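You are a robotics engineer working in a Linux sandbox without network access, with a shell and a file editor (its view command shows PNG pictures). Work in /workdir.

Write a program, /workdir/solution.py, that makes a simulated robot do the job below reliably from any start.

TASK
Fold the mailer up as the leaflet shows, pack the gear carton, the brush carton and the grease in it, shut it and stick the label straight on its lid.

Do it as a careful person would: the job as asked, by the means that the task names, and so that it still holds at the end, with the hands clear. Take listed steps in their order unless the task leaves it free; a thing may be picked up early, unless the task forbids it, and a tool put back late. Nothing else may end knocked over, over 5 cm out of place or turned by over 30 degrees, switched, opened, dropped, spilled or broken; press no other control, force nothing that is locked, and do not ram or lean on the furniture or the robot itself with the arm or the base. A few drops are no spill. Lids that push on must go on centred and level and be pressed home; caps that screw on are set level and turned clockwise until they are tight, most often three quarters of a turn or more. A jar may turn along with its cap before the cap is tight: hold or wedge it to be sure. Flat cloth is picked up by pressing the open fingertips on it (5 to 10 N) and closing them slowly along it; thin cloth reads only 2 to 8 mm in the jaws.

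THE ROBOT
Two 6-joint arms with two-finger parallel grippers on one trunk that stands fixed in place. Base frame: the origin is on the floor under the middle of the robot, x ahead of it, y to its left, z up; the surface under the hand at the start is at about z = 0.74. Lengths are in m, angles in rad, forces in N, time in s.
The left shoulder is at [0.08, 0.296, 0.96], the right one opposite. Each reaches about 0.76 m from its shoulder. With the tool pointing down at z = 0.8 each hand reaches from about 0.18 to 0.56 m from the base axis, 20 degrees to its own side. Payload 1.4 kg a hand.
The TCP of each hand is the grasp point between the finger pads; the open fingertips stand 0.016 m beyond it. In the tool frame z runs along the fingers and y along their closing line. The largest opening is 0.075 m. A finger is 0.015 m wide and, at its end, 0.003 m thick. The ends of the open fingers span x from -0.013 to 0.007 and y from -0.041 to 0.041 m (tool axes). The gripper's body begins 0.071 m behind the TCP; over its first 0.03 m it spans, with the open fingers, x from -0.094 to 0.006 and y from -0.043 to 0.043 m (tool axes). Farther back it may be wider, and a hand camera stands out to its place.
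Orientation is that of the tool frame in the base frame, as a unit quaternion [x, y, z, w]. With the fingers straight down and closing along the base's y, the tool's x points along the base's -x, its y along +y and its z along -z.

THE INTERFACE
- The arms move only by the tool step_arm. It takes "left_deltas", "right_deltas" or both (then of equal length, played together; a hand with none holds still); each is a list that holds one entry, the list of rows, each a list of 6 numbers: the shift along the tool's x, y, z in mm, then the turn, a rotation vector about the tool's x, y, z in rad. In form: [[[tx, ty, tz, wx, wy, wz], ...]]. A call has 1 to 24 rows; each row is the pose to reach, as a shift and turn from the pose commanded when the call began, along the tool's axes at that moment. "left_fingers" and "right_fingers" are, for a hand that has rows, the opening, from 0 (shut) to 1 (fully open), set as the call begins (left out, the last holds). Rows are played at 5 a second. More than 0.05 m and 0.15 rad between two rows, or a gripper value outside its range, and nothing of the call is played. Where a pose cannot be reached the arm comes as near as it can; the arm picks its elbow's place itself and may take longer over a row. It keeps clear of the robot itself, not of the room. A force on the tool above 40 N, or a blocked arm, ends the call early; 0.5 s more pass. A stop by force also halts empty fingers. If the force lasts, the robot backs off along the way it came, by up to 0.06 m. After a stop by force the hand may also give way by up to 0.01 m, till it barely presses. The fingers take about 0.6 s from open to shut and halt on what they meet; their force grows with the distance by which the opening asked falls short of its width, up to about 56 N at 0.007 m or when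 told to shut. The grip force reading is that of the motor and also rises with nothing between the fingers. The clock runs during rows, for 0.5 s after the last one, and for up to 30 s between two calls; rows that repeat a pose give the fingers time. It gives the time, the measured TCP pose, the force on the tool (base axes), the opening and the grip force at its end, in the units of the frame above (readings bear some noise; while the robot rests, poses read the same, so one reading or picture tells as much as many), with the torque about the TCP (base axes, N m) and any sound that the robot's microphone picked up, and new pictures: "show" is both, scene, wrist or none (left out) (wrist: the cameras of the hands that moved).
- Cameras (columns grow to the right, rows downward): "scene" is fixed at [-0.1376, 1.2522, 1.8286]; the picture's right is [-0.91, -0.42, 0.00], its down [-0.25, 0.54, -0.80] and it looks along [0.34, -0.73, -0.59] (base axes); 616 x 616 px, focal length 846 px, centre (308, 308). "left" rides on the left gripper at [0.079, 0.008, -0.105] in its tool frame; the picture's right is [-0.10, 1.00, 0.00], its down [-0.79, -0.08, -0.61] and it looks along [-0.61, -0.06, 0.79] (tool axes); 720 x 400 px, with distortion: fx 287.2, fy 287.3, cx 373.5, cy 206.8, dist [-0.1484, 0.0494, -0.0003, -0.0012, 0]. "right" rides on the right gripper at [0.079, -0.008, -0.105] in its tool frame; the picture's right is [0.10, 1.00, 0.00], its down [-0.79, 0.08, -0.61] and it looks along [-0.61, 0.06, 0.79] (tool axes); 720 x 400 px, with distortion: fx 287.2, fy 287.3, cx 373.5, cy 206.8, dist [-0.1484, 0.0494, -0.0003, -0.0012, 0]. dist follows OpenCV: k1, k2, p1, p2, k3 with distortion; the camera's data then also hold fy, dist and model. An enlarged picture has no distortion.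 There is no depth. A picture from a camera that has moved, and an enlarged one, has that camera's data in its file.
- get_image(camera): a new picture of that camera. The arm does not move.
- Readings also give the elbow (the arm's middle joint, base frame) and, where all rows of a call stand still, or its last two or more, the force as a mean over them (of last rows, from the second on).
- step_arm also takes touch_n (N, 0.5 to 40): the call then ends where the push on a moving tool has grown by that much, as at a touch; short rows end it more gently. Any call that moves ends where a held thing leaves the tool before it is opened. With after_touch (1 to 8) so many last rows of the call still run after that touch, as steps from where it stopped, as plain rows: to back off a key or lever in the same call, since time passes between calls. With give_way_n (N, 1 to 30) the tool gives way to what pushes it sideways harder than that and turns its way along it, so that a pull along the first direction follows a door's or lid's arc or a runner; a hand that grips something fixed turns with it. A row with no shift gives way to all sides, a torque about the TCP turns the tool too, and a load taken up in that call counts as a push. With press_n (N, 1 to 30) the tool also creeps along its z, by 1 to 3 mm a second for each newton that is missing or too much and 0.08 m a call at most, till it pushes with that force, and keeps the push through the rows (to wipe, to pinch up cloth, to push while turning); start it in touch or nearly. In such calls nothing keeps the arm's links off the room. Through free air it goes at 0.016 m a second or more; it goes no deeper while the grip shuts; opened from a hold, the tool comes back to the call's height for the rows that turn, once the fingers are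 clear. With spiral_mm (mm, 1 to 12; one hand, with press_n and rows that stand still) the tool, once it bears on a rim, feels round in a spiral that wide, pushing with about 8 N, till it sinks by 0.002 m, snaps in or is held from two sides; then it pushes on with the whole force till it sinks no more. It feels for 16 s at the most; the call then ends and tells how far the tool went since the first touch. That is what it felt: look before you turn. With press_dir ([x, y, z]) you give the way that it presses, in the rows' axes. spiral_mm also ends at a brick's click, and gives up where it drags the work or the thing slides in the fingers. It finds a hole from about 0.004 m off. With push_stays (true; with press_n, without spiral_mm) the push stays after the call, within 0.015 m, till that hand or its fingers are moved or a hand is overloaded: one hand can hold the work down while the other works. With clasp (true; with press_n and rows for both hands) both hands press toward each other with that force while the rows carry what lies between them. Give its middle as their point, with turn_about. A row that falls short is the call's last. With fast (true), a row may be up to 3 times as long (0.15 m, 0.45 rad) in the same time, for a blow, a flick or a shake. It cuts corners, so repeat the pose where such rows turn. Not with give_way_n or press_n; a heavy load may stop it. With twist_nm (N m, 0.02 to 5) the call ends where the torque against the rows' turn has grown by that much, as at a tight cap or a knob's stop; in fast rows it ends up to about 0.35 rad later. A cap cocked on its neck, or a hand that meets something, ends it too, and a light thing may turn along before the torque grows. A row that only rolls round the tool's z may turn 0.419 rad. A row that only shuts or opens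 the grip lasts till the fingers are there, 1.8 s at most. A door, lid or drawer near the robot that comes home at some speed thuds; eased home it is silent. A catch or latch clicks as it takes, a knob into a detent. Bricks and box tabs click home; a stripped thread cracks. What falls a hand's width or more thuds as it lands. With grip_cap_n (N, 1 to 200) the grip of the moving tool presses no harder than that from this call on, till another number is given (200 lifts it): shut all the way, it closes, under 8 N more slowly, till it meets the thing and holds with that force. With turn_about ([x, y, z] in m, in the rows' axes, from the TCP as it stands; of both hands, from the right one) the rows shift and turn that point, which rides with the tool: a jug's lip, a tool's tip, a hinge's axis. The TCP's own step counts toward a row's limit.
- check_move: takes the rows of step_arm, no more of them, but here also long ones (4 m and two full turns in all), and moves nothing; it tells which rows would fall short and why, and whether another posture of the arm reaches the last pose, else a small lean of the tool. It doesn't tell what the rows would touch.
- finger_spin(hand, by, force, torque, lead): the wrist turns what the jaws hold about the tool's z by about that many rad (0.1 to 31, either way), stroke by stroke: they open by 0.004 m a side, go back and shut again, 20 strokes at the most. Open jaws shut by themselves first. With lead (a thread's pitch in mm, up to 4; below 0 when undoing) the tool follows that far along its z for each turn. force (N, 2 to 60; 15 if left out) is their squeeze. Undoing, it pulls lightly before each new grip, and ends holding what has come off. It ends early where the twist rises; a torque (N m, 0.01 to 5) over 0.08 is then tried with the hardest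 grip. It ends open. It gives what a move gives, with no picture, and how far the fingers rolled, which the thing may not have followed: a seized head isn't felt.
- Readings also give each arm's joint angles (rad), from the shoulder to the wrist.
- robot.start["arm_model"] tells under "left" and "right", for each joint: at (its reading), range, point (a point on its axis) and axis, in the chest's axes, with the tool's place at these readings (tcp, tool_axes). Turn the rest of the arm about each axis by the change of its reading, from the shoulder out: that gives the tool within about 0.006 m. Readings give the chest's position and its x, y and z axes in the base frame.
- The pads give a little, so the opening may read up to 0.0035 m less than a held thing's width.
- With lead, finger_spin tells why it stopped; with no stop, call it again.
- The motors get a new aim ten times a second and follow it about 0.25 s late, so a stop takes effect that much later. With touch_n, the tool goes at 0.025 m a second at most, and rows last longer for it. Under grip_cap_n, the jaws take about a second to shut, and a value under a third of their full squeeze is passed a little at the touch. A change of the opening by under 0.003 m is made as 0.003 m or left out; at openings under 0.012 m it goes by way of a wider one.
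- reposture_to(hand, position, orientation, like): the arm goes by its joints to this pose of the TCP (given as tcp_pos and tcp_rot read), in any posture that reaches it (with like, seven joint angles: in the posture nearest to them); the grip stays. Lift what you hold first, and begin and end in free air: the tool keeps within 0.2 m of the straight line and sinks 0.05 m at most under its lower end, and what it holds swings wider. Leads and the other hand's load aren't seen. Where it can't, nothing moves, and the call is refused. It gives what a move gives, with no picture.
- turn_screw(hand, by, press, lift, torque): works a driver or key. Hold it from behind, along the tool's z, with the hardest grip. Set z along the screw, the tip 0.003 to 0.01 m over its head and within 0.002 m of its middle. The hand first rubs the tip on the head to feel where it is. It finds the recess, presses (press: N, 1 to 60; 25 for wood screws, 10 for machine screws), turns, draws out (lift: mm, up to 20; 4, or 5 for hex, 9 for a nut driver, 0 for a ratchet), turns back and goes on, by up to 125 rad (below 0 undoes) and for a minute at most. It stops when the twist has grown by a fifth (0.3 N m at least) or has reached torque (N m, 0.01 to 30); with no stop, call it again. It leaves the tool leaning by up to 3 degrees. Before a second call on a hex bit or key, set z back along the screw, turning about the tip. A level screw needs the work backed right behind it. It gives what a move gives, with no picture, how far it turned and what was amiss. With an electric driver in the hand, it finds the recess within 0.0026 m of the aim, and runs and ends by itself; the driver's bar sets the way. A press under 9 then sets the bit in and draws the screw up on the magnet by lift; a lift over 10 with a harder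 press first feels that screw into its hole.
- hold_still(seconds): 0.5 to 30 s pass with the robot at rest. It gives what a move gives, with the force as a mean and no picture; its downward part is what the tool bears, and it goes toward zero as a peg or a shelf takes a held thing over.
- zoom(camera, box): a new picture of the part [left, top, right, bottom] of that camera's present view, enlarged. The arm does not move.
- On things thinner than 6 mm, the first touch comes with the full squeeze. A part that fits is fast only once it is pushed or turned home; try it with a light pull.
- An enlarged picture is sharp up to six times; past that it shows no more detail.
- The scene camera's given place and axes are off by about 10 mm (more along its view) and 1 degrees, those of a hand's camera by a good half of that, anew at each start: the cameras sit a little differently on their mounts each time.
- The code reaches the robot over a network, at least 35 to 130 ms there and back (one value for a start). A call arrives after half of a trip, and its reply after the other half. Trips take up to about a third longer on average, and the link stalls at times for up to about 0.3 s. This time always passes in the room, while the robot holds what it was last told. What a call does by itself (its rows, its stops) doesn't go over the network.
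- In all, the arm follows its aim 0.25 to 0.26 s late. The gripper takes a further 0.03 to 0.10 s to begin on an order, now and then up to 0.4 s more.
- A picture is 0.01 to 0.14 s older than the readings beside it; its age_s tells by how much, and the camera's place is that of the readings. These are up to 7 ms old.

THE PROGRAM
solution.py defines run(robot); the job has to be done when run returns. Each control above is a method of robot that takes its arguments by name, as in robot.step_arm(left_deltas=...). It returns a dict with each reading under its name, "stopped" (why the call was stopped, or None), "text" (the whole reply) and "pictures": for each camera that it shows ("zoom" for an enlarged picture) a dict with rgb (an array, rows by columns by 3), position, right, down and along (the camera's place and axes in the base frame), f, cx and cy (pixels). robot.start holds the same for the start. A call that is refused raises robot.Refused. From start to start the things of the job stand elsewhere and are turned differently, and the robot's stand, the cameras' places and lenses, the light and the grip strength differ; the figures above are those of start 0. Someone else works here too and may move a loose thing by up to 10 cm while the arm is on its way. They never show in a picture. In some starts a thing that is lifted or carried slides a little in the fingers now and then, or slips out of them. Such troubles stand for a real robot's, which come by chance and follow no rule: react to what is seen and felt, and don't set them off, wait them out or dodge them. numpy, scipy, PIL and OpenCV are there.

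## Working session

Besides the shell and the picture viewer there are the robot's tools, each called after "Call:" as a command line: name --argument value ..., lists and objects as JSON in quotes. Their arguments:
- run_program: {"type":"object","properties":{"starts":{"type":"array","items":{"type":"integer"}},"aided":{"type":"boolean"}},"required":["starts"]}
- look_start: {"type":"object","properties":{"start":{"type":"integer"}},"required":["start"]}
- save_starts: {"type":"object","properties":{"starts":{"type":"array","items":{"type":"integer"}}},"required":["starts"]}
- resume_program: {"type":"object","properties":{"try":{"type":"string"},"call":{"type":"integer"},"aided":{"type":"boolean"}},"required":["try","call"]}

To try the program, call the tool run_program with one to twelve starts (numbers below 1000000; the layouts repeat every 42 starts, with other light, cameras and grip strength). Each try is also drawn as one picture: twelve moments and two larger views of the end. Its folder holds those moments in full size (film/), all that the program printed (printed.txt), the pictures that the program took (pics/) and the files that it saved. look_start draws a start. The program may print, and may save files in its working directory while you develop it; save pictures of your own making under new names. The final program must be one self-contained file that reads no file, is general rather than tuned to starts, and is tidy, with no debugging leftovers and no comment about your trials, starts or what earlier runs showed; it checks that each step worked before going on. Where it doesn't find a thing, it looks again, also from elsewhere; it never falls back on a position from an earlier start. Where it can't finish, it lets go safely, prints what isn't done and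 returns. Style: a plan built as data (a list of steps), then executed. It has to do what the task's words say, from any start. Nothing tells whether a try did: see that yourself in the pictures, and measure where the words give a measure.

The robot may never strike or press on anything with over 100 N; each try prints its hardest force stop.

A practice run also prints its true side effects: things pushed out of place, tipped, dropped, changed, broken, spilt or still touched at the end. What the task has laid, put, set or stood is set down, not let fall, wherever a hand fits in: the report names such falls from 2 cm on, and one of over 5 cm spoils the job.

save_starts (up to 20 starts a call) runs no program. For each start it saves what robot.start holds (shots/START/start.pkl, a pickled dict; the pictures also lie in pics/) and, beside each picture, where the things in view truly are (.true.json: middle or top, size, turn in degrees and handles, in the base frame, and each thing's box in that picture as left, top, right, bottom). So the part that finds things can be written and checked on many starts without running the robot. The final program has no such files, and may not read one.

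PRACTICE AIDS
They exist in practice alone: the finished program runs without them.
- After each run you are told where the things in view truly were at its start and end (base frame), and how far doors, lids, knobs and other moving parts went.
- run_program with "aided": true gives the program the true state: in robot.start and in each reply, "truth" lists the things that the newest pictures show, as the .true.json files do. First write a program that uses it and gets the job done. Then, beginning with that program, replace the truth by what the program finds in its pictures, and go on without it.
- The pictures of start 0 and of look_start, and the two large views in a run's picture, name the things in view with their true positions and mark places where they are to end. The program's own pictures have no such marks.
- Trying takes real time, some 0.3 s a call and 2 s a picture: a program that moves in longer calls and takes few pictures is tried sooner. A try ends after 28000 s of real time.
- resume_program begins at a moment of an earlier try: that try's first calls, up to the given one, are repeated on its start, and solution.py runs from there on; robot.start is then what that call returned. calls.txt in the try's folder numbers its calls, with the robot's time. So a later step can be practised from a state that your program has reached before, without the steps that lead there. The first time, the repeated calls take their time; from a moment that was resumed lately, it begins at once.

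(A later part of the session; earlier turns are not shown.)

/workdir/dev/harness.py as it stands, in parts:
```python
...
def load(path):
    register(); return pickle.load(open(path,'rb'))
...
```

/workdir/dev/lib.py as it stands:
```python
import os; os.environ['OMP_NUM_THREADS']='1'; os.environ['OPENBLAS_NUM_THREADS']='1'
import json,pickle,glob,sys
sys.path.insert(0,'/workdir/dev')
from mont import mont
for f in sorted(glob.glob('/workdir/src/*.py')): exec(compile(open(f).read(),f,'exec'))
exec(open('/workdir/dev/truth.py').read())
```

```bash
cd /workdir && cat src/c_view.py src/e_calib.py
```

```text
# ---------------------------------------------------------------- pictures

class View:
    """One picture with its lens; frame is the camera's pose (x right, y down, z along)."""

    def __init__(self, picture):
        self.rgb = np.asarray(picture["rgb"])
        self.f = np.array([picture["f"], picture.get("fy", picture["f"])], float)
        self.centre = np.array([picture["cx"], picture["cy"]], float) - 0.5
        self.dist = np.asarray(picture.get("dist", np.zeros(5)), float)
        u, _, vt = np.linalg.svd(np.array([picture["right"], picture["down"], picture["along"]]).T)
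        self.frame = pose(picture["position"], u @ vt)
        self.smooth = cv2.GaussianBlur(self.rgb.astype(np.float32), (0, 0), 0.6)

    def pixels(self, local):
        """Pixels of points given in the camera's axes; nan where the lens can't see them."""
        xy = local[..., :2] / np.maximum(local[..., 2:], 1e-3)
        x, y = xy[..., 0], xy[..., 1]
        r2 = x * x + y * y
        k1, k2, p1, p2, k3 = self.dist
        gain = 1 + r2 * (k1 + r2 * (k2 + r2 * k3))
        bent = np.stack([x * gain + 2 * p1 * x * y + p2 * (r2 + 2 * x * x),
                         y * gain + 2 * p2 * x * y + p1 * (r2 + 2 * y * y)], -1)
        return np.where((local[..., 2:] > 0.02) & (r2[..., None] < 4), bent * self.f + self.centre, np.nan)

    def project(self, points, frame=None):
        return self.pixels(apply(inverse(self.frame if frame is None else frame), points))

    def rays(self, pixels):
        """Directions of these pixels in the camera's axes."""
        lens = np.array([[self.f[0], 0, self.centre[0]], [0, self.f[1], self.centre[1]], [0, 0, 1]])
        stop = (cv2.TERM_CRITERIA_COUNT, 30, 0)
        xy = cv2.undistortPointsIter(np.reshape(pixels, (-1, 1, 2)).astype(float), lens, self.dist, None, None, stop)
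        return np.c_[xy.reshape(-1, 2), np.ones(len(xy))]

    def holds(self, pixels, margin=2):
        rows, columns = self.rgb.shape[:2]
        u, v = np.nan_to_num(pixels[..., 0], nan=-99), np.nan_to_num(pixels[..., 1], nan=-99)
        return (u > margin) & (u < columns - 1 - margin) & (v > margin) & (v < rows - 1 - margin)

    def colours(self, pixels):
        """Colours at a 2-D array of pixels."""
        grid = np.nan_to_num(pixels, nan=-99).astype(np.float32)
        return cv2.remap(self.smooth, grid[..., 0], grid[..., 1], cv2.INTER_LINEAR)


def is_card(rgb):
    r, g, b = np.moveaxis(rgb, -1, 0)
    return (r > 1.03 * g) & (r < 1.6 * g) & (g > 1.08 * b) & (r > 1.22 * b) & (r < 2.6 * b) & (r > 45)


def is_bench(rgb):
    r, g, b = np.moveaxis(rgb, -1, 0)
    return (g > 1.12 * r) & (g > 0.98 * b)


def find_rim(view, frame, reach):
    """Matches of the flat blank's rim for a camera pose in the box frame: points, image normals, found pixels."""
    at = view.project(RIM_POINTS, frame)
    tangent = view.project(RIM_POINTS + np.cross(UP, RIM_NORMALS) * MM, frame) - at
    seen = view.holds(at, 4) & np.isfinite(tangent).all(1)
    if seen.sum() < 10:
        return np.zeros((0, 3)), np.zeros((0, 2)), np.zeros((0, 2))
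    at, tangent = at[seen], unit(tangent[seen])
    normal = np.c_[-tangent[:, 1], tangent[:, 0]]
    steps = np.arange(-reach - 3, reach + 3.01, 0.5)
    strip = view.colours(at[:, None] + steps[None, :, None] * normal[:, None])
    red = strip[..., 0]
    drop = np.zeros_like(red)
    drop[:, 1:-1] = red[:, :-2] - red[:, 2:]
    card, bench = is_card(strip), is_bench(strip)
    fits = np.zeros_like(card)
    fits[:, 6:-6] = card[:, 2:-10] & (bench[:, 10:-2] | bench[:, 12:] | bench[:, 8:-4])
    score = drop * fits * (1 - 0.5 * np.abs(steps) / (reach + 3))
    best = score.argmax(1).clip(1, len(steps) - 2)
    k = np.arange(len(at))
    before, peak, after = drop[k, best - 1], drop[k, best], drop[k, best + 1]
    good = (score[k, best] > 5) & (peak >= before) & (peak >= after)
    offset = steps[best] + 0.25 * (before - after) / np.minimum(before - 2 * peak + after, -1e-3)
    return RIM_POINTS[seen][good], normal[good], (at + offset[:, None] * normal)[good]


def fit_camera(view, frame, reaches=(8, 4, 2, 2)):
    """The camera's pose in the box frame from the flat blank's rim: pose, covariance, quality."""
    for reach in reaches:
        points, normal, found = find_rim(view, frame, reach)
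        if len(points) < 30:
            return frame, None, 0.0
        for _ in range(4):
            def misfit(six):
                return np.nan_to_num(((view.project(points, frame @ nudge(six)) - found) * normal).sum(1))
            r = misfit(np.zeros(6))
            jacobian = np.stack([(misfit(e * 1e-5) - r) / 1e-5 for e in np.eye(6)], 1)
            weighted = jacobian.T / (1 + (r / max(reach / 4, 0.4)) ** 2) / 0.4 ** 2
            damping = np.diag([1e4] * 3 + [1e3] * 3) * reach ** 2
            frame = frame @ nudge(-np.linalg.solve(weighted @ jacobian + damping, weighted @ r))
    return frame, np.linalg.inv(weighted @ jacobian + np.eye(6)), float((np.abs(r) < 0.6).sum())


def top_view(view, frame, z, origin, shape, cell):
    """The picture laid on the level plane at height z; rows run along y, columns along x."""
    rows, columns = np.indices(shape)
    points = np.stack([origin[0] + columns * cell, origin[1] + rows * cell, np.full(shape, z)], -1)
    at = view.project(points, frame)
    return view.colours(at), view.holds(at)


def search_blank(view, frame, keep=3):
    """Likely poses of the flat blank on the bench, best first."""
    cell, half = 0.008, 42
    origin = np.array([-0.25, -0.75])
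    rgb, seen = top_view(view, frame, BENCH, origin, (190, 160), cell)
    card, bench = (is_card(rgb) & seen).astype(np.float32), (is_bench(rgb) & seen).astype(np.float32)
    found = []
    for yaw in np.radians(np.arange(0, 360, 5)):
        shape = np.zeros((2 * half + 1,) * 2, np.uint8)
        for *_, outline in PANELS.values():
            corners = np.array(outline) * MM @ turn(UP * yaw)[:2, :2].T / cell + half
            cv2.fillPoly(shape, [np.round(corners * 16).astype(np.int32)], 1, shift=4)
        ring = cv2.dilate(shape, np.ones((7, 7), np.uint8)) - shape
        score = cv2.matchTemplate(card - bench, shape - ring.astype(np.float32), cv2.TM_CCORR)
        _, top, _, (column, row) = cv2.minMaxLoc(score)
        found.append((top, yaw, origin + (np.array([column, row]) + half) * cell))
    chosen = []
    for top, yaw, place in sorted(found, key=lambda f: -f[0]):
        if top > 300 and all(abs(wrap(yaw - heading(other))) > 0.15 for other in chosen):
            chosen.append(flat_pose(*place, yaw, BENCH + CARD / 2))
    return chosen[:keep]


def lock_on_blank(view, frame, blank=None):
    """Camera pose in the box frame, from a guess of the blank's pose or else by search; None if it isn't seen."""
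    best = (None, None, 0.0)
    if blank is not None:
        best = fit_camera(view, inverse(blank) @ frame, (12, 8, 4, 2, 2))
    if not rim_agrees(view, *best):
        for guess in search_blank(view, frame):
            fit = fit_camera(view, inverse(guess) @ frame, (20, 15, 12, 8, 4, 2, 2))
            best = max(best, fit, key=lambda f: f[2])
    return best[:2] if rim_agrees(view, *best) else None


def rim_agrees(view, frame, covariance, quality):
    """Whether a fit explains nearly all of the rim that is in the open."""
    if covariance is None or quality < 70:
        return False
    inner = view.project(RIM_POINTS - 0.004 * RIM_NORMALS, frame)
    outer = view.project(RIM_POINTS + 0.004 * RIM_NORMALS, frame)
    seen = view.holds(inner) & view.holds(outer)
    inner, outer = view.colours(inner[None])[0], view.colours(outer[None])[0]
    return quality > 0.6 * (seen & (is_card(inner) | is_bench(inner)) & (is_card(outer) | is_bench(outer))).sum()


# ---------------------------------------------------------------- getting to know the arms

def hand_hull(width=0.0):
    """Corner points of the hand in the fingertip frame."""
    points = []
    for s in (1, -1):
        for x0, x1, thick, z in ((-5, 6, 2.5, 0), (-36, 8, 6, -30), (-52, 8, 14, -48), (-95, 8, 24, -66),
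                                 (-95, 8, 24, -87)):
            points += [(x, s * (width / MM / 2 + thick), z) for x in (x0, x1)]
        points += [(x, s * 45, z) for x in (-95, 8) for z in (-87, -117)]
        points += [(x, s * 28, z) for x in (62, 100) for z in (-103, -143)]
        points += [(x, s * 35, -240) for x in (-80, -10)]
    return np.array(points) * MM


def park_pose(arm):
    return pose([0.25, 0.40 * arm.side, 0.95], tool_axes(-20 * arm.side))


def reachable(rig, name, path):
    try:
        rig.rows({name: path}, 0.04)
    except Failed:
        return False
    return True


def sight_blank(rig, survey, camera):
    """Take a picture and, if it shows the flat blank, add it to the survey."""
    view = rig.look(camera)
    frame = survey.scene if camera == "scene" else rig.arms[camera].tip @ rig.arms[camera].camera
    found = lock_on_blank(view, frame, survey.blank())
    if found:
        survey.add(camera, *found)
    return found is not None


def viewing_poses(arm, blank):
    """Varied poses of a hand from which its camera sees much of the blank, with their joints."""
    random = np.random.default_rng(0)
    rim, hull, found = apply(blank, RIM_POINTS), hand_hull(), []
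    for _ in range(1500):
        place = random.uniform([0.24, -0.08, 0.83], [0.52, 0.26, 0.90]) * [1, arm.side, 1]
        radial = np.degrees(np.arctan2(*(place - arm.chain.point[0])[1::-1]))
        axes = tool_axes(radial + random.uniform(-100, 100), random.uniform(0, 50), radial + random.uniform(-140, 140))
        tip = pose(place, axes)
        local = apply(inverse(tip @ arm.camera), rim)
        x, y = (local[:, :2] / np.maximum(local[:, 2:], 1e-3)).T
        seen = (np.abs(x) < 1.3) & (y > -0.7) & (y < 0.55) & (np.abs(x) > 0.6 * y)
        corners = apply(tip, hull)
        if seen.mean() > 0.55 and corners[:, 2].min() > 0.825 and corners[:, 0].max() < 0.58 \
                and corners[:, 0].min() > 0.17:
            q, margin = arm.joints_for(tip, arm.q)
            if margin > 0.15:
                found.append((tip, q))
        if len(found) == 90:
            break
    return found


def calibrate(rig, survey, name, pictures):
    """Look at the blank from the poses that tell most about this arm's errors."""
    arm = rig.arms[name]
    first = HANDS.index(name) * len(ERROR_MEAN)
    candidates = viewing_poses(arm, survey.blank())
    noise = np.array([6e-4] * 3 + [1.5e-3] * 3)
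    slopes = [arm.camera_model(q)[1] / noise[:, None] for _, q in candidates]
    while pictures and candidates:
        covariance = survey.covariance[first:, first:][:len(ERROR_MEAN), :len(ERROR_MEAN)]
        gains = [np.linalg.slogdet(np.eye(6) + s @ covariance @ s.T)[1] for s in slopes]
        for k in np.argsort(gains)[::-1]:
            tip = candidates[k][0]
            middle = blend(arm.aim, tip, 0.5)
            middle[2, 3] += max(0.0, 0.85 - apply(middle, hand_hull())[:, 2].min())
            if reachable(rig, name, [middle, tip]):
                break
        else:
            return
        del candidates[k], slopes[k]
        rig.move({name: [middle, tip]}, 0.04, {name: 0.0}, rest=2)
        if sight_blank(rig, survey, name):
            survey.solve()
            pictures -= 1


def park(rig, names=HANDS):
    """Lift the hands and take them to their sides."""
    paths = {}
    for name in names:
        arm = rig.arms[name]
        goal = park_pose(arm)
        for rise in (0.90, 0.87, 0.84, 0.0):
            lifted = arm.aim.copy()
            lifted[2, 3] = max(lifted[2, 3], rise)
            paths[name] = [lifted, goal]
            if reachable(rig, name, paths[name]):
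                break
    rig.move(paths, 0.04)


def first_survey(rig):
    """Find the blank in the first pictures."""
    views = {camera: View(picture) for camera, picture in rig.robot.start["pictures"].items()}
    survey = Survey(rig.arms, views["scene"].frame)
    for camera, view in sorted(views.items(), key=lambda item: item[0] != "scene"):
        found = lock_on_blank(view, view.frame)
        if found:
            if not survey.places:
                survey.new_place(view.frame @ inverse(found[0]))
            survey.add(camera, *found)
    survey.solve()
    return survey
```

```bash
cd /workdir && for f in dev/build.sh dev/truth.py dev/harness.py dev/job.py dev/e1.py dev/e1_old.py dev/e_tilt.py dev/dry.py dev/coll.py dev/last.sh; do echo "#### $f"; cat $f; done
```

```text
#### dev/build.sh
#!/bin/bash
cd /workdir; mkdir -p dev/cache; for f in runs/*/cache_*.pkl; do [ -f $f ] && mv $f dev/cache/${f##*cache_}; done
cat src/*.py dev/truth.py dev/harness.py dev/job.py $1 > solution.py; python3 -m py_compile solution.py
#### dev/truth.py

import json,pickle,os
np.set_printoptions(precision=2,suppress=True,linewidth=200)
def true_things(s):
    th={}
    for c in ['scene','left','right']:
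        for t in json.load(open(f'/workdir/shots/{s%42}/pics/000_{c}.true.json'))['things']: th[t['name']]=t
    return th
NAMES={'mailer front wall':'front','mailer back wall':'back','mailer lid':'lid','mailer tuck flap':'tuck'}
for s_ in('left','right'):
    for a_,b_ in(('front ear',)*2,('back ear',)*2,('outer wall','outer'),('wall top','top'),('inner wall','inner'),('lid wing','wing')): NAMES[f'mailer {s_} {a_}']=f'{s_} {b_}'
PIV={'front':(0,-56.5),'back':(0,56.5),'lid':(0,114.5),'tuck':(0,224.2)}
for g_,s_ in((1,'right'),(-1,'left')):
    for n_,p_ in {'front ear':(90,-86.2),'back ear':(90,86.15),'outer':(93.2,0),'top':(151.3,0),'inner':(158.1,0),'wing':(82.2,167.7)}.items(): PIV[s_+' '+n_]=(g_*p_[0],p_[1])
def true_box(th):
    A=[(0,0)];B=[th['mailer']['centre'][:2]]
    for n,t in th.items():
        if n in NAMES: A.append(PIV[NAMES[n]]);B.append(t['pivot'][:2])
    A=np.array(A)*MM;B=np.array(B); a=A-A.mean(0);b=B-B.mean(0)
    yaw=np.arctan2((a[:,0]*b[:,1]-a[:,1]*b[:,0]).sum(),(a*b).sum())
    T=flat_pose(0,0,yaw,0.7414); T[:2,3]=B.mean(0)-T[:2,:2]@A.mean(0); return T
def draw_rim(view,frame,S=2):
    im=cv2.resize(view.rgb[...,::-1],None,fx=S,fy=S,interpolation=cv2.INTER_CUBIC)
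    for p in view.project(RIM_POINTS,frame):
        if np.isfinite(p).all() and abs(p).max()<3000: cv2.circle(im,tuple(np.round(((p+.5)*S-.5)*16).astype(int)),12,(255,0,255),-1,cv2.LINE_AA,4)
    return im
#### dev/harness.py


import sys,types,hashlib
def register():
    for nm in ('<run_path>','__main__','builtins_sol'):
        if nm=='__main__' and __name__=='__main__': continue
        m=types.ModuleType(nm); m.__dict__.update(globals()); sys.modules[nm]=m
class Spy:
    def __init__(s,robot,n=0):
        s._r=robot; s.n=n; s.start=robot.start; s.Refused=robot.Refused; s.truth={}; s.log=[]; s.seen(robot.start)
    def seen(s,r):
        s.now={t['name']:t for t in r.get('truth',[])}; s.truth.update(s.now); s.t=r.get('t',getattr(s,'t',0))
    def __getattr__(s,name):
        def call(**kw):
            r=getattr(s._r,name)(**kw); s.n+=1; s.seen(r)
            s.log.append((s.n,name,{k:v for k,v in r.items() if k not in('pictures','text','truth')},{k:v for k,v in s.now.items()}))
            for line in r['text'].split('\n'):
                if 'sound' in line or 'heard' in line or 'click' in line or 'thud' in line or 'reach' in line: say('   >>',s.n,line[:150])
            return r
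        return call
    def __reduce__(s): return (type(None),())
    def angles(s,*names):
        a={NAMES[k]:t['now'] for k,t in s.now.items() if k in NAMES}
        return ' '.join(f"{''.join(w[0] for w in k.split()) if ' ' in k else k}={v:.0f}" for k,v in a.items() if (k in names if names else abs(v)>1.5))
def say(*a):
    with open('log.txt','a') as f: print(*a,file=f)
def save(tag,spy,state):
    register(); pickle.dump(state,open(f'ck_{spy.n}.pkl','wb')); say(f'## ck {tag} call {spy.n} t {spy.t}')
def load(path):
    register(); return pickle.load(open(path,'rb'))
def begin(robot):
    """calibrated rig, cached per start"""
    spy=Spy(robot); rig=Rig(spy)
    key='/workdir/dev/cache/'+hashlib.md5(np.array(robot.start['pictures']['scene']['position']).tobytes()).hexdigest()[:8]+'.pkl'
    if os.path.exists(key):
        survey=load(key)
        for h in HANDS: rig.arms[h].mount=survey.arms[h].mount; rig.arms[h].set_errors(survey.arms[h].errors); rig.arms[h].resync()
        survey.arms=rig.arms; park(rig)
    else:
        survey=first_survey(rig); park(rig); sight_blank(rig,survey,'scene'); survey.solve()
        if getattr(robot,'fake',0)==1: return spy,rig,survey
        for h in HANDS: calibrate(rig,survey,h,12); park(rig,[h])
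        register(); pickle.dump(survey,open('cache_'+os.path.basename(key),'wb'))
    return spy,rig,survey
def scene_zoom(rig,survey,centre,size):
    v=View(rig.robot.start['pictures']['scene']) if not hasattr(survey,'sv') else survey.sv
    uv=v.project(np.array([centre]),survey.scene)[0]; h=v.f[0]*size/2/np.linalg.norm(survey.scene[:3,3]-centre)
    h=max(h,52); uv=np.clip(uv,h,616-h)
    return rig.zoom('scene',[uv[0]-h,uv[1]-h,uv[0]+h,uv[1]+h])
def axes(facing,pitch=0,roll=0):
    """pitch: tips towards facing; roll: tips towards the left of facing"""
    return turn(UP*facing*DEG)@np.diag([-1.,1,-1])@turn([-roll*DEG,0,0])@turn([0,-pitch*DEG,0])
class Lab:
    def __init__(s,robot):
        s.spy,s.rig,s.survey=begin(robot); s.B=s.survey.blank(); s.L,s.R=s.rig.arms['left'],s.rig.arms['right']
    def at(s,x,y,z,facing,pitch=0,roll=0,off=0,ox=0):
        return s.B@pose(np.array([x,y,z])*MM-[0,0,CARD/2],axes(facing+90,pitch,roll))@pose([-ox*MM,-off*MM,0])
    def F(s,*f): return s.B[:3,:3]@np.array(f,float)
    def loc(s,a,off=0,ox=0): return apply(inverse(s.B),apply(a.tip,[ox*MM,off*MM,0]))*1e3+[0,0,1.4]
    def rep(s,tag,a,off=0,ox=0): say(tag,s.loc(a,off,ox).round(1),'w',round(a.width*1e3,1),'F',(s.B[:3,:3].T@a.force).round(1),s.spy.angles(),'| box',s.drift())
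    def drift(s):
        if 'mailer' not in s.spy.now: return None
        T=inverse(s.B)@true_box(s.spy.now); return np.r_[T[:2,3]*1e3,heading(T)/DEG].round(1)
    def relook(s,cam):
        s.survey.new_place(s.B); ok=sight_blank(s.rig,s.survey,cam); s.survey.solve(); s.B=s.survey.blank(); say('relook',ok,s.drift())
#### dev/job.py
import re

class Job:
    def __init__(s,robot):
        s.spy,s.rig,s.survey=begin(robot); s.box=s.survey.blank(); s.angles={n:0.0 for n in CREASES}
        s.gauge=s.box@inverse(true_box(s.spy.truth)); s.grip=None; s.held={}
    def tbox(s):
        th=s.spy.now
        if 'mailer' not in th: return None
        keep={n:t for n,t in th.items() if n=='mailer' or NAMES.get(n) in('front','back','left outer','right outer')}
        if len(keep)<3: 
            T=flat_pose(*th['mailer']['centre'][:2],th['mailer']['yaw']*DEG,0.7414)
        else: T=true_box(keep)
        T=s.gauge@T; T[2,3]=BENCH+CARD/2; return T
    def look(s,*a):
        if 'DRY' in globals(): return
        s.rig.look('scene')
        T=s.tbox()
        if T is not None: s.box=T
        for n,t in s.spy.truth.items():
            if n in NAMES: s.angles[NAMES[n]]=t['now']
    def rep(s,tag,*hands):
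        out=[tag]
        if 'DRY' in globals(): return say(tag,DRY.report())
        for h in hands:
            a=s.rig.arms[h]; out+=[h[0].upper(),(apply(inverse(s.box),a.tip[:3,3])*1e3+[0,0,1.4]).round().astype(int),'m',(s.box[:3,:3].T@(a.aim-a.tip)[:3,3]*1e3).round().astype(int),'F',(s.box[:3,:3].T@a.force).round(1),'w',round(a.width*1e3,1),round(s.rig.reply[h+'_gripper_force'])]
        out+=['raw',[round(np.linalg.norm(s.rig.reply[h+'_force'])) for h in HANDS]]
        T=s.tbox()
        if T is not None:
            D=inverse(s.box)@T; m=s.spy.now['mailer']; out+=['| box',np.r_[D[:2,3]*1e3,heading(D)/DEG].round().astype(int),round(m['centre'][2]*1e3-741),m.get('tilt')]
        say(re.sub(r'\[ +','[',re.sub(' +',' ',' '.join(map(str,out)))),s.spy.angles())
    def sync(s):
        if 'DRY' in globals(): return
        for n,t in s.spy.truth.items():
            if n in NAMES: s.angles[NAMES[n]]=t['now']
    def shot(s,size=0.4,z=0.05): scene_zoom(s.rig,s.survey,apply(s.box,[0,0,z]),size)
    def ck(s,tag):
        s.sync()
        r=s.rig.robot; rp=s.rig.reply; s.rig.robot=None; s.rig.reply=None; n=s.spy.n; s.n=n; s.view0=s.__dict__.get('view0') 
        register(); pickle.dump(s,open(f'ck_{tag}.pkl','wb')); s.rig.robot=r; s.rig.reply=rp; say(f'## ck {tag} call {n} t {s.spy.t}')
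def start(robot,ck=None):
    global JOB
    JOB=start_(robot,ck); return JOB
def start_(robot,ck):
    if getattr(robot,'fake',0)==2 or robot.start['t']>0:
        job=load(ck); job.spy=Spy(robot,job.n); job.rig.robot=job.spy; job.rig.reply=robot.start
        if getattr(robot,'fake',0)==2: robot.adopt(job.rig)
        else:
            for h,a in job.rig.arms.items(): assert np.abs(a.read[:3,3]-robot.start[h+'_tcp_pos']).max()<0.002,'wrong call'
            for l in open(os.path.dirname(ck)+'/calls.txt'):
                if abs(float(l.split()[1])-robot.start['t'])<0.06 and (int(l.split()[0])<=job.n or job.spy.n<int(l.split()[0])-4): job.spy.n=int(l.split()[0])
        return job
    job=Job(robot); job.survey.sv=View(robot.start['pictures']['scene']); return job
def boxpose(x,y,yaw): return flat_pose(x,y,(yaw-90)*DEG,BENCH+CARD/2)
def carry(job,A,W,rise=6):
    job.rig.move({A:[raised(job.box@job.grip,rise),raised(W@job.grip,rise),W@job.grip]},0.012); job.box=W; job.rep('moved',A)
def peek(job,*cams):
    for c in cams: job.rig.look(c); job.sync(); job.rep('seen '+c)
#### dev/e1.py

def ready(job,s): play(job,[Move({WORKER[s]:hand_at(s,190,-40,140,(0,30,15))})])
def aim(job,h): return inverse(job.box)@job.rig.arms[h].aim
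def run(robot):
    job=start(robot,'/workdir/runs/043_start25/ck_taken.pkl'); rig=job.rig; s=1; H=HOLDER[s]; W=WORKER[s]
    play(job,raise_side_moves(job.angles,s,side_grip(s))); job.angles['right outer']=48; rig.look(W); job.ck('raised')
    play(job,roll_side_moves(job.angles,s)); job.angles.update({'right outer':90,'right top':90,'right inner':90})
    play(job,let_go_moves(H,side_grip(s))); ready(job,-s); play(job,click_moves(s)); ready(job,s); park(rig); job.look(); job.shot(0.3); job.ck('sides')
#### dev/e1_old.py

def follow(job,name):
    f=job.rig.arms[name].tip@inverse(job.grip); job.box=flat_pose(*f[:2,3],heading(f),BENCH+CARD/2)
def back1(job,s):
    A,B=HOLDER[s],WORKER[s]
    c=BACK; go(job,{A:tilted(-114,6.5)@job.grip},0.005); T=inverse(job.box)@job.rig.arms[A].tip@inverse(job.grip); say((twist(T)/[MM,MM,MM,DEG,DEG,DEG]).round(1))
    first=shifted(arc(job,'back',s,c,0,0,box=T)[0][0],s,1,0,-2); out=shifted(first,s,25,0,10)
    go(job,{B:[raised(out,70),out]},fingers={B:0}); go(job,{B:first},0.01); job.rep('dived',A,B)
    job.angles['lid']=7
    go(job,{A:[job.grip,(job.grip,press(10))],B:arc(job,'back',s,c,12,12,0.8,(-1.3,0,0))},0.005); follow(job,A); job.rep('level',A,B)
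    for a,b in((12,25),(25,45),(45,85)):
        go(job,{B:arc(job,'back',s,c,a,b,0.8,(-1.2,0,0))},0.015); job.rep(f'back {b}',A,B)
    job.shot(); job.angles['lid']=0
    path=slack(arc(job,'back',s,c,70,30))
    go(job,{B:path+[shifted(path[-1],s,40,0,20)]},0.02); job.angles['back']=38; job.sync(); job.rep('back off',A,B)
BACK=('tuck',(58,238),(77,238),{0:(0,14,50),90:(10,18,42),150:(70,25,10)})
FRONT=lambda x:('front',(x,-100),(x,-113),{0:(90,33,-22),90:(90,33,-15)})
def front1(job,s):
    A,B=HOLDER[s],WORKER[s]
    c=FRONT(22); go(job,{A:tilted(56.5,-12)@job.grip},0.005); T=inverse(job.box)@job.rig.arms[A].tip@inverse(job.grip); say((twist(T)/[MM,MM,MM,DEG,DEG,DEG]).round(1))
    first=shifted(arc(job,'front',s,c,0,0,box=T)[0][0],s,0,-2,0); out=shifted(first,s,0,-10,0)
    go(job,{B:[hand_at(s,190,0,120,(60,20,0)),raised(out,50)]}); go(job,{B:out}); go(job,{B:first},0.01); job.rep('dived',A,B)
    go(job,{A:[job.grip,(job.grip,press(14))],B:arc(job,'front',s,c,38,38,2.5,(0,1.5,0))},0.004); follow(job,A); job.rep('level',A,B)
    for a,b in((38,60),(60,95)):
        go(job,{B:arc(job,'front',s,c,a,b,2.5)},0.006); job.rep(f'front {b}',A,B)
    job.shot()
    path=slack(arc(job,'front',s,c,80,40))
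    go(job,{B:path+[shifted(path[-1],s,30,-5,50)]},0.02); job.angles['front']=48; job.sync(); job.rep('front off',A,B)
def hold_chain(job,s):
    A=HOLDER[s]; tip=hand_at(s,-190,0,3,(-90,33,0),CORNER)
    go(job,{A:[raised(tip,70),raised(tip,6)]},fingers={A:0.07},grip_cap_n=200); go(job,{A:[tip,(tip,press(18))]},0.006); job.rep('chain',A)
def back2(job,s,peak):
    A,B=HOLDER[s],WORKER[s]; c=BACK; a=job.angles['back']
    first=arc(job,'back',s,c,a-4,a-4)[0][0]
    go(job,{B:[hand_at(s,190,0,120,(60,20,0)),shifted(first,s,40,0,20),first]},fingers={B:0}); job.angles['lid']=7
    for a,b in((a,75),(75,110),(110,peak)):
        path=arc(job,'back',s,c,a,b,0.8); go(job,{B:path},0.015); job.rep(f'back {b}',A,B)
    hold_peak(job,B,path[-1],3); job.rep('peak',A,B); job.shot(); job.angles['lid']=0
    path=slack(arc(job,'back',s,c,peak-5,spring_back(peak)-10))
    go(job,{B:path+[shifted(path[-1],s,70,0,0),hand_at(s,190,0,120,(60,20,0))]},0.025); job.angles['back']=spring_back(peak); job.sync(); job.rep('back off',A,B)
def front2(job,s,peak):
    A,B=HOLDER[s],WORKER[s]; c=FRONT(-30); a=job.angles['front']
    first=shifted(arc(job,'front',s,c,a-3,a-3)[0][0],s,0,-3,0)
    go(job,{B:[shifted(first,s,0,-12,60),shifted(first,s,0,-8,0),first]},fingers={B:0})
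    for a,b in((a,90),(90,peak)):
        path=arc(job,'front',s,c,a,b,2.5); go(job,{B:path},0.006); job.rep(f'front {b}',A,B)
    hold_peak(job,B,path[-1],3); job.rep('peak',A,B); job.shot()
    path=slack(arc(job,'front',s,c,peak-5,spring_back(peak)-10))
    go(job,{B:path+[shifted(path[-1],s,30,-5,50)]},0.02); job.angles['front']=spring_back(peak); job.sync(); job.rep('front off',A,B)
def carry(job,A,W):
    job.rig.move({A:[raised(job.box@job.grip,6),raised(W@job.grip,6),W@job.grip]},0.01); job.box=W; job.rep('moved',A)
def run(robot):
    job=start(robot); rig=job.rig; s=-1; A,B=HOLDER[s],WORKER[s]
    grip_bridge(job,A,s,-86)
    carry(job,A,flat_pose(0.37,0.0,-75*DEG,BENCH+CARD/2)); job.ck('moved')
    back1(job,s); job.ck('back1')
    carry(job,A,flat_pose(0.435,0.0,-75*DEG,BENCH+CARD/2))
    front1(job,s); job.ck('front1')
    go(job,{A:job.grip},fingers={A:0.05},grip_cap_n=200,rest=2); go(job,{A:raised(job.grip,70)}); job.look()
    hold_chain(job,s); back2(job,s,145); job.ck('back2'); front2(job,s,145); job.ck('front2')
#### dev/e_tilt.py

def boxpose(x,y,yaw): return flat_pose(x,y,(yaw-90)*DEG,BENCH+CARD/2)
def carry(job,A,W,rise=6):
    job.rig.move({A:[raised(job.box@job.grip,rise),raised(W@job.grip,rise),W@job.grip]},0.012); job.box=W; job.rep('moved',A)
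def tilt(job,A,y,top,dwell=2):
    P=lambda a:(raised(tilted(y,a)@job.grip,1),press(min(2,abs(a)/8)))
    sg=np.sign(top); last=0
    for a in (20*sg,40*sg,top):
        go(job,{A:[P(b) for b in np.linspace(last,a,4)[1:]]},0.012); last=a; job.rep(f'tilt {a}',A)
    job.rig.wait(dwell); job.shot()
    go(job,{A:[raised(tilted(y,b)@job.grip,1) for b in np.linspace(top,0,8)[1:]]},0.015); job.rep('level',A); job.sync()
def run(robot):
    job=start(robot); rig=job.rig; A='left'
    grip_bridge(job,A,1,86)
    carry(job,A,boxpose(0.40,-0.02,45)); job.ck('moved')
    tilt(job,A,56.5,-62); tilt(job,A,-56.5,58)
    go(job,{A:job.grip},fingers={A:0.05},grip_cap_n=200,rest=2); go(job,{A:raised(job.grip,70)}); job.look(); job.rep('free'); job.ck('tilted'); job.shot()
#### dev/dry.py
"""kinematic dry run: python3 dev/dry.py START | python3 dev/dry.py START CKFILE"""
import os,sys; os.environ['OMP_NUM_THREADS']='1'; os.environ['OPENBLAS_NUM_THREADS']='1'
os.makedirs('/tmp/dry',exist_ok=True); os.chdir('/tmp/dry')
if os.path.exists('log.txt'): os.remove('log.txt')
import runpy,pickle,numpy as np
G=runpy.run_path('/workdir/solution.py'); G=G['run'].__globals__
from scipy.spatial.transform import Rotation
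exec(open('/workdir/dev/coll.py').read(),G); CX,CZ=pickle.load(open('/workdir/dev/coll3.pkl','rb'))
def box_gaps(job,h,tip,width):
    pts=G['apply'](tip,np.vstack([G['finger_points'](width)[::3],G['apply'](G['inverse'](G['TIP']),G['HC'][-129:])])); out={'bench':pts[G['apply'](G['inverse'](tip),pts)[:,2]<-0.025,2].min()-0.74}
    for n,F in G['panel_frames'](job.angles).items():
        p=G['apply'](G['inverse'](job.box@F),pts)*1e3; o=np.array(G['PANELS'][n][3],np.float32)
        p=p[(np.abs(p[:,2])<15)&(p[:,:2]>o.min(0)-15).all(1)&(p[:,:2]<o.max(0)+15).all(1)]
        if len(p): out[n]=min(np.hypot(max(0,-G['cv2'].pointPolygonTest(o,(float(a),float(b)),True)),c) for a,b,c in p)/1e3-0.0014
    return out
class Fake:
    fake=1
    class Refused(Exception): pass
    def __init__(s,n):
        s.start=pickle.load(open(f'/workdir/shots/{n}/start.pkl','rb')); s.start['truth']=list(G['true_things'](n).values())
        s.r={k:v for k,v in s.start.items() if k!='pictures'}; s.r['text']=''; s.r['pictures']={}
        s.arms={h:G['Arm'](h,s.start) for h in G['HANDS']}; s.T={h:a.read for h,a in s.arms.items()}; s.q={h:a.q for h,a in s.arms.items()}; s.calls=0; s.pics=0
        if len(sys.argv)>2:
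            s.fake=2
    def adopt(s,rig):
        for h,a in rig.arms.items(): s.T[h]=a.command; s.q[h]=a.q_command; s.put(h)
    mins={}; aims={'left':[],'right':[]}
    def low(s,k,v): s.mins[k]=min(s.mins.get(k,9),v)
    def report(s):
        t=' '.join(f"{k}={v*1e3-(15 if ':' in k else 0):.0f}" for k,v in s.mins.items() if v<0.025); s.mins={}; return t
    def put(s,h):
        s.r[h+'_tcp_pos']=s.T[h][:3,3].tolist(); s.r[h+'_tcp_rot']=Rotation.from_matrix(s.T[h][:3,:3]).as_quat().tolist(); s.r[h+'_joint angles']=np.insert(s.q[h],2,0).tolist()
    def step_arm(s,**k):
        s.calls+=1; Q={h:[] for h in s.T}
        for h in s.T:
            if h+'_deltas' in k:
                rows=np.array(k[h+'_deltas'][0]); assert len(rows)<=24; T0=s.T[h]
                for d in rows:
                    T=T0@G['nudge'](d*[1e-3,1e-3,1e-3,1,1,1]); e=G['twist'](G['inverse'](s.T[h])@T)
                    assert np.linalg.norm(e[:3])<0.05 and np.linalg.norm(e[3:])<0.15,e
                    s.T[h]=T; s.q[h],m=s.arms[h].chain.solve(T,s.q[h]); Q[h].append(s.q[h]); s.low('joint '+h[0],m/10)
                s.put(h)
                if h+'_fingers' in k: s.r[h+'_gripper_width']=k[h+'_fingers']*0.075 if 'grip_cap_n' not in k else {35:0.034,200:k[h+'_fingers']*0.075}.get(k['grip_cap_n'],0.002)
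        s.r['t']+=len(rows)*0.2+0.5
        for i in range(len(rows)):
            c={h:G['cloud'](s.arms[h].chain,Q[h][i] if Q[h] else s.q[h],CX) for h in s.T}; s.low('arms',G['arm_gap'](*c.values()))
            for h in s.T: s.low('body '+h[0],G['body_gap'](c[h],CZ))
        job=G.get('JOB')
        if job:
            for h in s.T:
                a=job.rig.arms[h]
                for q in s.aims[h]:
                    for n,g in box_gaps(job,h,a.tip_at(q),s.r[h+'_gripper_width']).items(): s.low(h[0].upper()+':'+n,g+0.015)
                s.aims[h]=[]
                if Q[h]: s.T0,s.q0=s.T[h],s.q[h]; s.q[h]=a.q_aim+a.lead*0; s.T[h]=a.chain.forward(s.q[h])[0]; s.put(h); s.T[h],s.q[h]=s.T0,s.q0
        return dict(s.r)
    def hold_still(s,**k): return dict(s.r)
    def get_image(s,camera): s.pics+=1; return dict(text='',pictures={camera:s.start['pictures'][camera]},truth=s.start['truth'])
    def zoom(s,camera,box): s.pics+=1; return dict(text='',pictures={'zoom':s.start['pictures'][camera]},truth=s.start['truth'])
_order=G['Arm'].order
def order(a,q,push): Fake.aims[a.name].append(q); return _order(a,q,push)
G['Arm'].order=order
f=Fake(int(sys.argv[1])); G['DRY']=f
try: G['run'](f)
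finally: print(open('log.txt').read())
print('dry ok: calls',f.calls,'pics',f.pics,'t',round(f.r['t']))
#### dev/coll.py
def _hand_cloud():
    pts=[finger_points(0.03)[::5]]
    box=lambda x,y,z,n=4: np.stack(np.meshgrid(np.linspace(*x,n),np.linspace(*y,n),np.linspace(*z,3)),-1).reshape(-1,3)*MM
    pts+=[box((-95,8),(-45,45),(-87,-117),5),box((62,100),(-20,20),(-103,-143),3),box((0,62),(-5,5),(-125,-135),3)]
    return apply(TIP,np.vstack(pts))
HC=_hand_cloud()
def cloud(chain,q,x):
    T,p,ax=chain.forward(q); t=np.linspace(0,1,6)[:,None]
    F4=pose(p[3],np.c_[np.cross(ax[3],ax[4]),ax[3],ax[4]]); F5=pose(p[4],np.c_[np.cross(ax[4],ax[5]),ax[4],ax[5]])
    out=[apply(T,HC)]; r=[x[0]]*len(HC)
    for k,F in enumerate((F4,F4,F5,F5)):
        a=x[3+7*k:10+7*k]; out.append(apply(F,a[:3]+t*(a[3:6]-a[:3]))); r+=[a[6]]*6
    out.append(p[3]+np.linspace(0,1,12)[:,None]*(p[2]-p[3])); r+=[x[1]]*12
    out.append(p[5]+t*(apply(T,[-0.044,0,-0.1])-p[5])); r+=[x[2]]*6
    return np.vstack(out),np.array(r)
def arm_gap(a,b):
    from scipy.spatial.distance import cdist
    return (cdist(a[0],b[0])-a[1][:,None]-b[1][None]).min()
def body_gap(s,z):
    p,r=s
    d=np.stack([p[:,0]-z[0],np.abs(p[:,1])-z[1],np.maximum(p[:,2]-z[2],z[3]-p[:,2])],1); slab=np.linalg.norm(d.clip(0),axis=1)+d.max(1).clip(None,0)
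    base=np.linalg.norm(np.c_[p[:,0]-z[4],np.abs(p[:,1])-0.296,(p[:,2]-z[5]).clip(0)],axis=1)-z[6]
    return min((slab-r).min(),(base-r).min())
#### dev/last.sh
#!/bin/bash
# show log of newest run (or given number) and montage its pictures
cd /workdir; d=$(ls -d runs/${1:-*}* | tail -1); echo $d; cat $d/log.txt | tail -${2:-80}; tail -5 $d/printed.txt
rm -f v/m1.png; f=$(ls $d/pics/*.png | grep -v 000_ | tail -${3:-6}); [ -n "$f" ] && python3 dev/mont.py v/m1.png 2 ${4:-0.8} $f
```

```bash
cd /workdir && cat dev/kin.py; ls shots/25 shots/25/pics; python3 -c "
import json,glob
f=glob.glob('shots/25/pics/*scene*.true.json')[0]
d=json.load(open(f))
print(json.dumps(d)[:5000])"
```

```text
exec(open('/workdir/dev/lib.py').read()); exec(open('/workdir/dev/coll.py').read()); CX,CZ=pickle.load(open('/workdir/dev/coll3.pkl','rb'))
st=pickle.load(open('/workdir/shots/25/start.pkl','rb')); arms={h:Arm(h,st) for h in HANDS}
def ik(ch,T):
    """closed form seed, wrist point"""
    S=ch.point[0]; 
    best=(None,-9)
    w=apply(T,[-0.044,0,-0.2]); j1=np.arctan2(w[1]-S[1],w[0]-S[0])
    q=np.array([j1,0.4,1.4,1.0,1.57,0.0])
    R=turn(UP*-j1)@T[:3,:3]; z=R[:,2]
    q[4]=1.571+np.arcsin(np.clip(z[1],-1,1))*SG
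    for j6 in (0,1.4,-1.4):
        q[5]=j6; qq,m=ch.solve(T,q)
        if m>best[1] and m!=-1: best=(qq,m)
        if m>0: break
    return best
ch=arms['right'].chain; q=np.array([0,0.4,1.4,1.0,1.57+.3,0]); SG=np.sign(ch.forward(q)[0][1,2])
def clear(h,tip):
    a=arms[h]; q,m=ik(a.chain,tip@inverse(TIP))
    if q is None: return None,-99,None
    c=cloud(a.chain,q,CX); n=len(HC)
    bench=min((c[0][n:,2]-c[1][n:]).min(),c[0][n-129:n,2].min())-BENCH
    return q,min(m*100,body_gap(c,CZ)*1000,bench*1000+15),c
def boxpose(x,y,yaw): return flat_pose(x,y,(yaw-90)*DEG,BENCH+CARD/2)
def wall_pinch(x,face,pitch,theta,r=37):
    """tip pose in box frame pinching the front wall; face=+1 faces +X"""
    up=hand_at(1,x,-56.5,r+1.4,(-90*face,pitch,0))
    return hinge(np.array([0,-56.5*MM,0]),[-1,0,0],(theta-90)*DEG)@up
def why(h,tip,q0=None):
    a=arms[h]
    if q0 is None: q,m=ik(a.chain,tip@inverse(TIP))
    else:
        q,m=a.chain.solve(tip@inverse(TIP),q0)
        if m==-1: q=None
    if q is None: return (-99,'x'),None,None
    c=cloud(a.chain,q,CX); n=len(HC)
    bench=(c[0][n:,2]-c[1][n:]).min()-BENCH
    mm=np.minimum(q-a.chain.low,a.chain.high-q)
    return min((m*200,str(mm.argmin()+1)),(body_gap(c,CZ)*1000,'p'),(bench*1000+15,'b')),q,c
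def margin(B,moves,every=1):
    """moves: list of Move in box frame"""
    q={}; c={}; worst=(99,' ')
    for mv in moves:
        P={h:waypoints(p) for h,p in mv.paths.items()}
        n=max(map(len,P.values()),default=0)
        for k in sorted(set(range(0,n,every))|({n-1} if n else set())):
            for h,p in P.items():
                w,q[h],c[h]=why(h,B@p[min(k,len(p)-1)][0],q.get(h)); worst=min(worst,(w[0],h[0]+w[1]))
                if worst[0]<-9: return (-9,worst[1])
            if len(c)==2: worst=min(worst,(arm_gap(*c.values())*1000,'aa'))
    return worst
def table(moves,W,xs=(0.34,0.39,0.44),ys=(-0.06,0.04),every=3):
    print('yaw ',' | '.join(' '.join(f'{w:4d}' for w in W) for y in ys))
    for x in xs: print(x,' | '.join(' '.join("%2.0f%-2s"%margin(boxpose(x,y,w),moves,every) for w in W) for y in ys))
def gaps(angles,tip,width):
    pts=apply(tip,np.vstack([finger_points(width)[::2],apply(inverse(TIP),HC[-129:])])); hi=apply(inverse(tip),pts)[:,2]<-0.025
    out={'bench':pts[hi,2].min()*1e3+1.4}
    for n,F in panel_frames(angles).items():
        p=apply(inverse(F),pts)*1e3; o=np.array(PANELS[n][3],np.float32)
        p=p[(np.abs(p[:,2])<15)&(p[:,:2]>o.min(0)-15).all(1)&(p[:,:2]<o.max(0)+15).all(1)]
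        if len(p): out[n]=min(np.hypot(max(0,-cv2.pointPolygonTest(o,(float(a),float(b)),True)),c) for a,b,c in p)-1.4
    return ' '.join(f"{''.join(w[0] for w in k.split()) if ' ' in k else k}={v:.0f}" for k,v in out.items() if v<12)
from scipy import ndimage
DM={}
for n_,(*_,o_) in PANELS.items():
    o_=np.array(o_); lo_=o_.min(0)-40; im_=np.ones((o_.max(0)+40-lo_).astype(int)[::-1]+1,np.uint8); cv2.fillPoly(im_,[np.round((o_-lo_)*16).astype(np.int32)],0,shift=4); DM[n_]=(lo_,ndimage.distance_transform_edt(im_))
def _dense(x,y,z,step=7):
    g=np.stack(np.meshgrid(*[np.linspace(a,b,max(2,int(abs(b-a)/step)+1)) for a,b in(x,y,z)]),-1).reshape(-1,3); lo,hi=g.min(0),g.max(0)
    return g[((g==lo)|(g==hi)).sum(1)>=1]*MM
BODY=np.vstack([_dense((-95,8),(-45,45),(-87,-117),10),_dense((64,98),(-22,22),(-104,-138),9),_dense((0,62),(-8,8),(-125,-140),9),_dense((-78,-10),(-32,32),(-125,-230),16)])
_FP={}
def hand_pts(width):
    if width not in _FP: _FP[width]=np.vstack([finger_points(width),BODY])
    return _FP[width]
def pgaps(frames,tip,width,skip=(),above=0):
    P=hand_pts(width); P=P[P[:,2]<=-above*MM]; pts=apply(tip,P); out={}
    for n,F in frames.items():
        if n in skip: continue
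        p=apply(inverse(F),pts)*1e3; lo,D=DM[n]; ij=np.round(p[:,:2]-lo).astype(int); ok=(ij>=0).all(1)&(ij<D.shape[::-1]).all(1)&(np.abs(p[:,2])<40)
        if ok.any(): out[n]=np.hypot(D[ij[ok,1],ij[ok,0]],p[ok,2]).min()-1.4
    out['bench']=pts[P[:,2]<-0.025,2].min()*1e3+1.4
    return out
def short(k): return ''.join(w[0] for w in k.split()) if ' ' in k else k
def gaps(angles,tip,width,lim=12): return ' '.join(f"{short(k)}={v:.0f}" for k,v in pgaps(panel_frames(angles),tip,width).items() if v<lim)
def best_stances(hand,keys,boxes,other=None,grid=None,smooth=0.12,cap=40,width=0.0,gain=3):
    """keys: list of (label, angles, tipfunc(axes)->tip, contact panels)"""
    grid=grid or [(f,p,r) for f in range(-120,121,30) for p in (-15,0,15,30,45) for r in range(-45,61,15)]
    oc=[why(other[0],B@other[1])[2] for B in boxes] if other else None
    S=[];Wy=[]
    for lab,ang,fn,skip in keys:
        fr=panel_frames(ang); row=[];wy=[]
        for ax in grid:
            tip=fn(ax)
            if tip is None: row.append(-99); wy.append('-'); continue
            g=pgaps(fr,tip,width,skip); k=min(g,key=g.get); m=(g[k]*gain,short(k))
            if m[0]>10:
                for i,B in enumerate(boxes):
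                    w,q,c=why(hand,B@tip); m=min(m,w)
                    if m[0]<10: break
                    if oc: m=min(m,(arm_gap(c,oc[i])*1e3,'aa'))
            row.append(min(m[0],cap)); wy.append(m[1])
        S.append(np.array(row)); Wy.append(wy)
    R=np.array([hand_axes(1,*a) for a in grid]); D=np.degrees(np.arccos(np.clip((np.einsum('aij,bij->ab',R,R)-1)/2,-1,1)))
    cost=[(cap-s)**2/cap for s in S]; acc=cost[0]; back=[]
    for c in cost[1:]:
        t=acc[:,None]+smooth*D**2/40; back.append(t.argmin(0)); acc=t.min(0)+c
    i=acc.argmin(); seq=[i]
    for b in back[::-1]: i=b[i]; seq.append(i)
    for (lab,*_),i,s,wy in zip(keys,seq[::-1],S,Wy): print(lab,grid[i],f'{s[i]:.0f}{wy[i]} (best {s.max():.0f}, n {int((s>=min(cap,30)).sum())})')
shots/25:
pics
start.pkl

shots/25/pics:
000_left.json
000_left.png
000_left.true.json
000_right.json
000_right.png
000_right.true.json
000_scene.json
000_scene.png
000_scene.true.json
{"time_s": 0.0, "things": [{"name": "mailer", "centre": [0.378, 0.029, 0.741], "size": [0.186, 0.113, 0.003], "yaw": -98.0, "tilt": 0, "foot_top_z": [0.74, 0.743], "box": [197, 324, 327, 466]}, {"name": "gear carton", "centre": [0.332, 0.429, 0.75], "size": [0.056, 0.04, 0.02], "yaw": 99.0, "tilt": 0, "foot_top_z": [0.74, 0.76], "box": [82, 193, 125, 234]}, {"name": "mailer inside", "top": [0.382, 0.028, 0.743], "size": [0.142, 0.086], "yaw": -98.0}, {"name": "brush carton", "centre": [0.478, 0.304, 0.749], "size": [0.05, 0.034, 0.018], "yaw": 145.0, "tilt": 0, "foot_top_z": [0.74, 0.758], "box": [206, 214, 241, 239]}, {"name": "grease", "centre": [0.57, 0.261, 0.75], "size": [0.042, 0.042, 0.02], "yaw": 3.0, "tilt": 0, "foot_top_z": [0.74, 0.76], "box": [274, 206, 301, 233]}, {"name": "label", "centre": [0.486, -0.283, 0.815], "size": [0.056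, 0.08, 0.0], "yaw": -114.0, "tilt": 0, "foot_top_z": [0.815, 0.816], "box": [437, 491, 518, 548]}, {"name": "label feeder", "centre": [0.525, -0.3, 0.777], "size": [0.12, 0.118, 0.075], "yaw": -114.0, "tilt": 0, "foot_top_z": [0.74, 0.815], "box": [448, 460, 577, 577]}, {"name": "mailer right inner wall", "centre": [0.351, -0.156, 0.741], "handles": [[0.348, -0.176, 0.741]], "moves": "turns", "axis": [-0.99, 0.14, 0.0], "pivot": [0.356, -0.127, 0.741], "now": 0.0, "shut_open": [90.0, 0.0], "box": [269, 475, 364, 549]}, {"name": "mailer right wall top", "centre": [0.356, -0.124, 0.741], "moves": "turns", "axis": [-0.99, 0.14, 0.0], "pivot": [0.356, -0.121, 0.741], "now": 0.0, "shut_open": [90.0, 0.0], "box": [267, 471, 346, 510]}, {"name": "mailer right outer wall", "centre": [0.361, -0.092, 0.741], "moves": "turns", "axis": [-0.99, 0.14, 0.0], "pivot": [0.365, -0.063, 0.741], "now": -0.0, "shut_open": [90.0, 0.0], "box": [248, 432, 347, 506]}, {"name": "mailer right front ear", "centre": [0.278, -0.072, 0.741], "handles": [[0.28, -0.092, 0.741]], "moves": "turns", "axis": [-0.99, 0.14, 0.0], "pivot": [0.28, -0.047, 0.741], "now": -0.0, "shut_open": [90.0, 0.0], "box": [206, 464, 259, 512]}, {"name": "mailer right back ear", "centre": [0.445, -0.097, 0.741], "handles": [[0.438, -0.116, 0.741]], "moves": "turns", "axis": [-0.99, 0.14, 0.0], "pivot": [0.451, -0.072, 0.741], "now": 0.0, "shut_open": [90.0, 0.0], "box": [328, 414, 371, 462]}, {"name": "mailer left inner wall", "centre": [0.405, 0.214, 0.741], "handles": [[0.408, 0.234, 0.741]], "moves": "turns", "axis": [0.99, -0.14, 0.0], "pivot": [0.401, 0.185, 0.741], "now": 0.0, "shut_open": [90.0, 0.0], "box": [173, 265, 252, 316]}, {"name": "mailer right lid wing", "centre": [0.532, -0.098, 0.741], "handles": [[0.541,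 -0.119, 0.741]], "moves": "turns", "axis": [-0.99, 0.14, 0.0], "pivot": [0.533, -0.076, 0.741], "now": 0.0, "shut_open": [90.0, 0.0], "box": [364, 381, 434, 426]}]}
```

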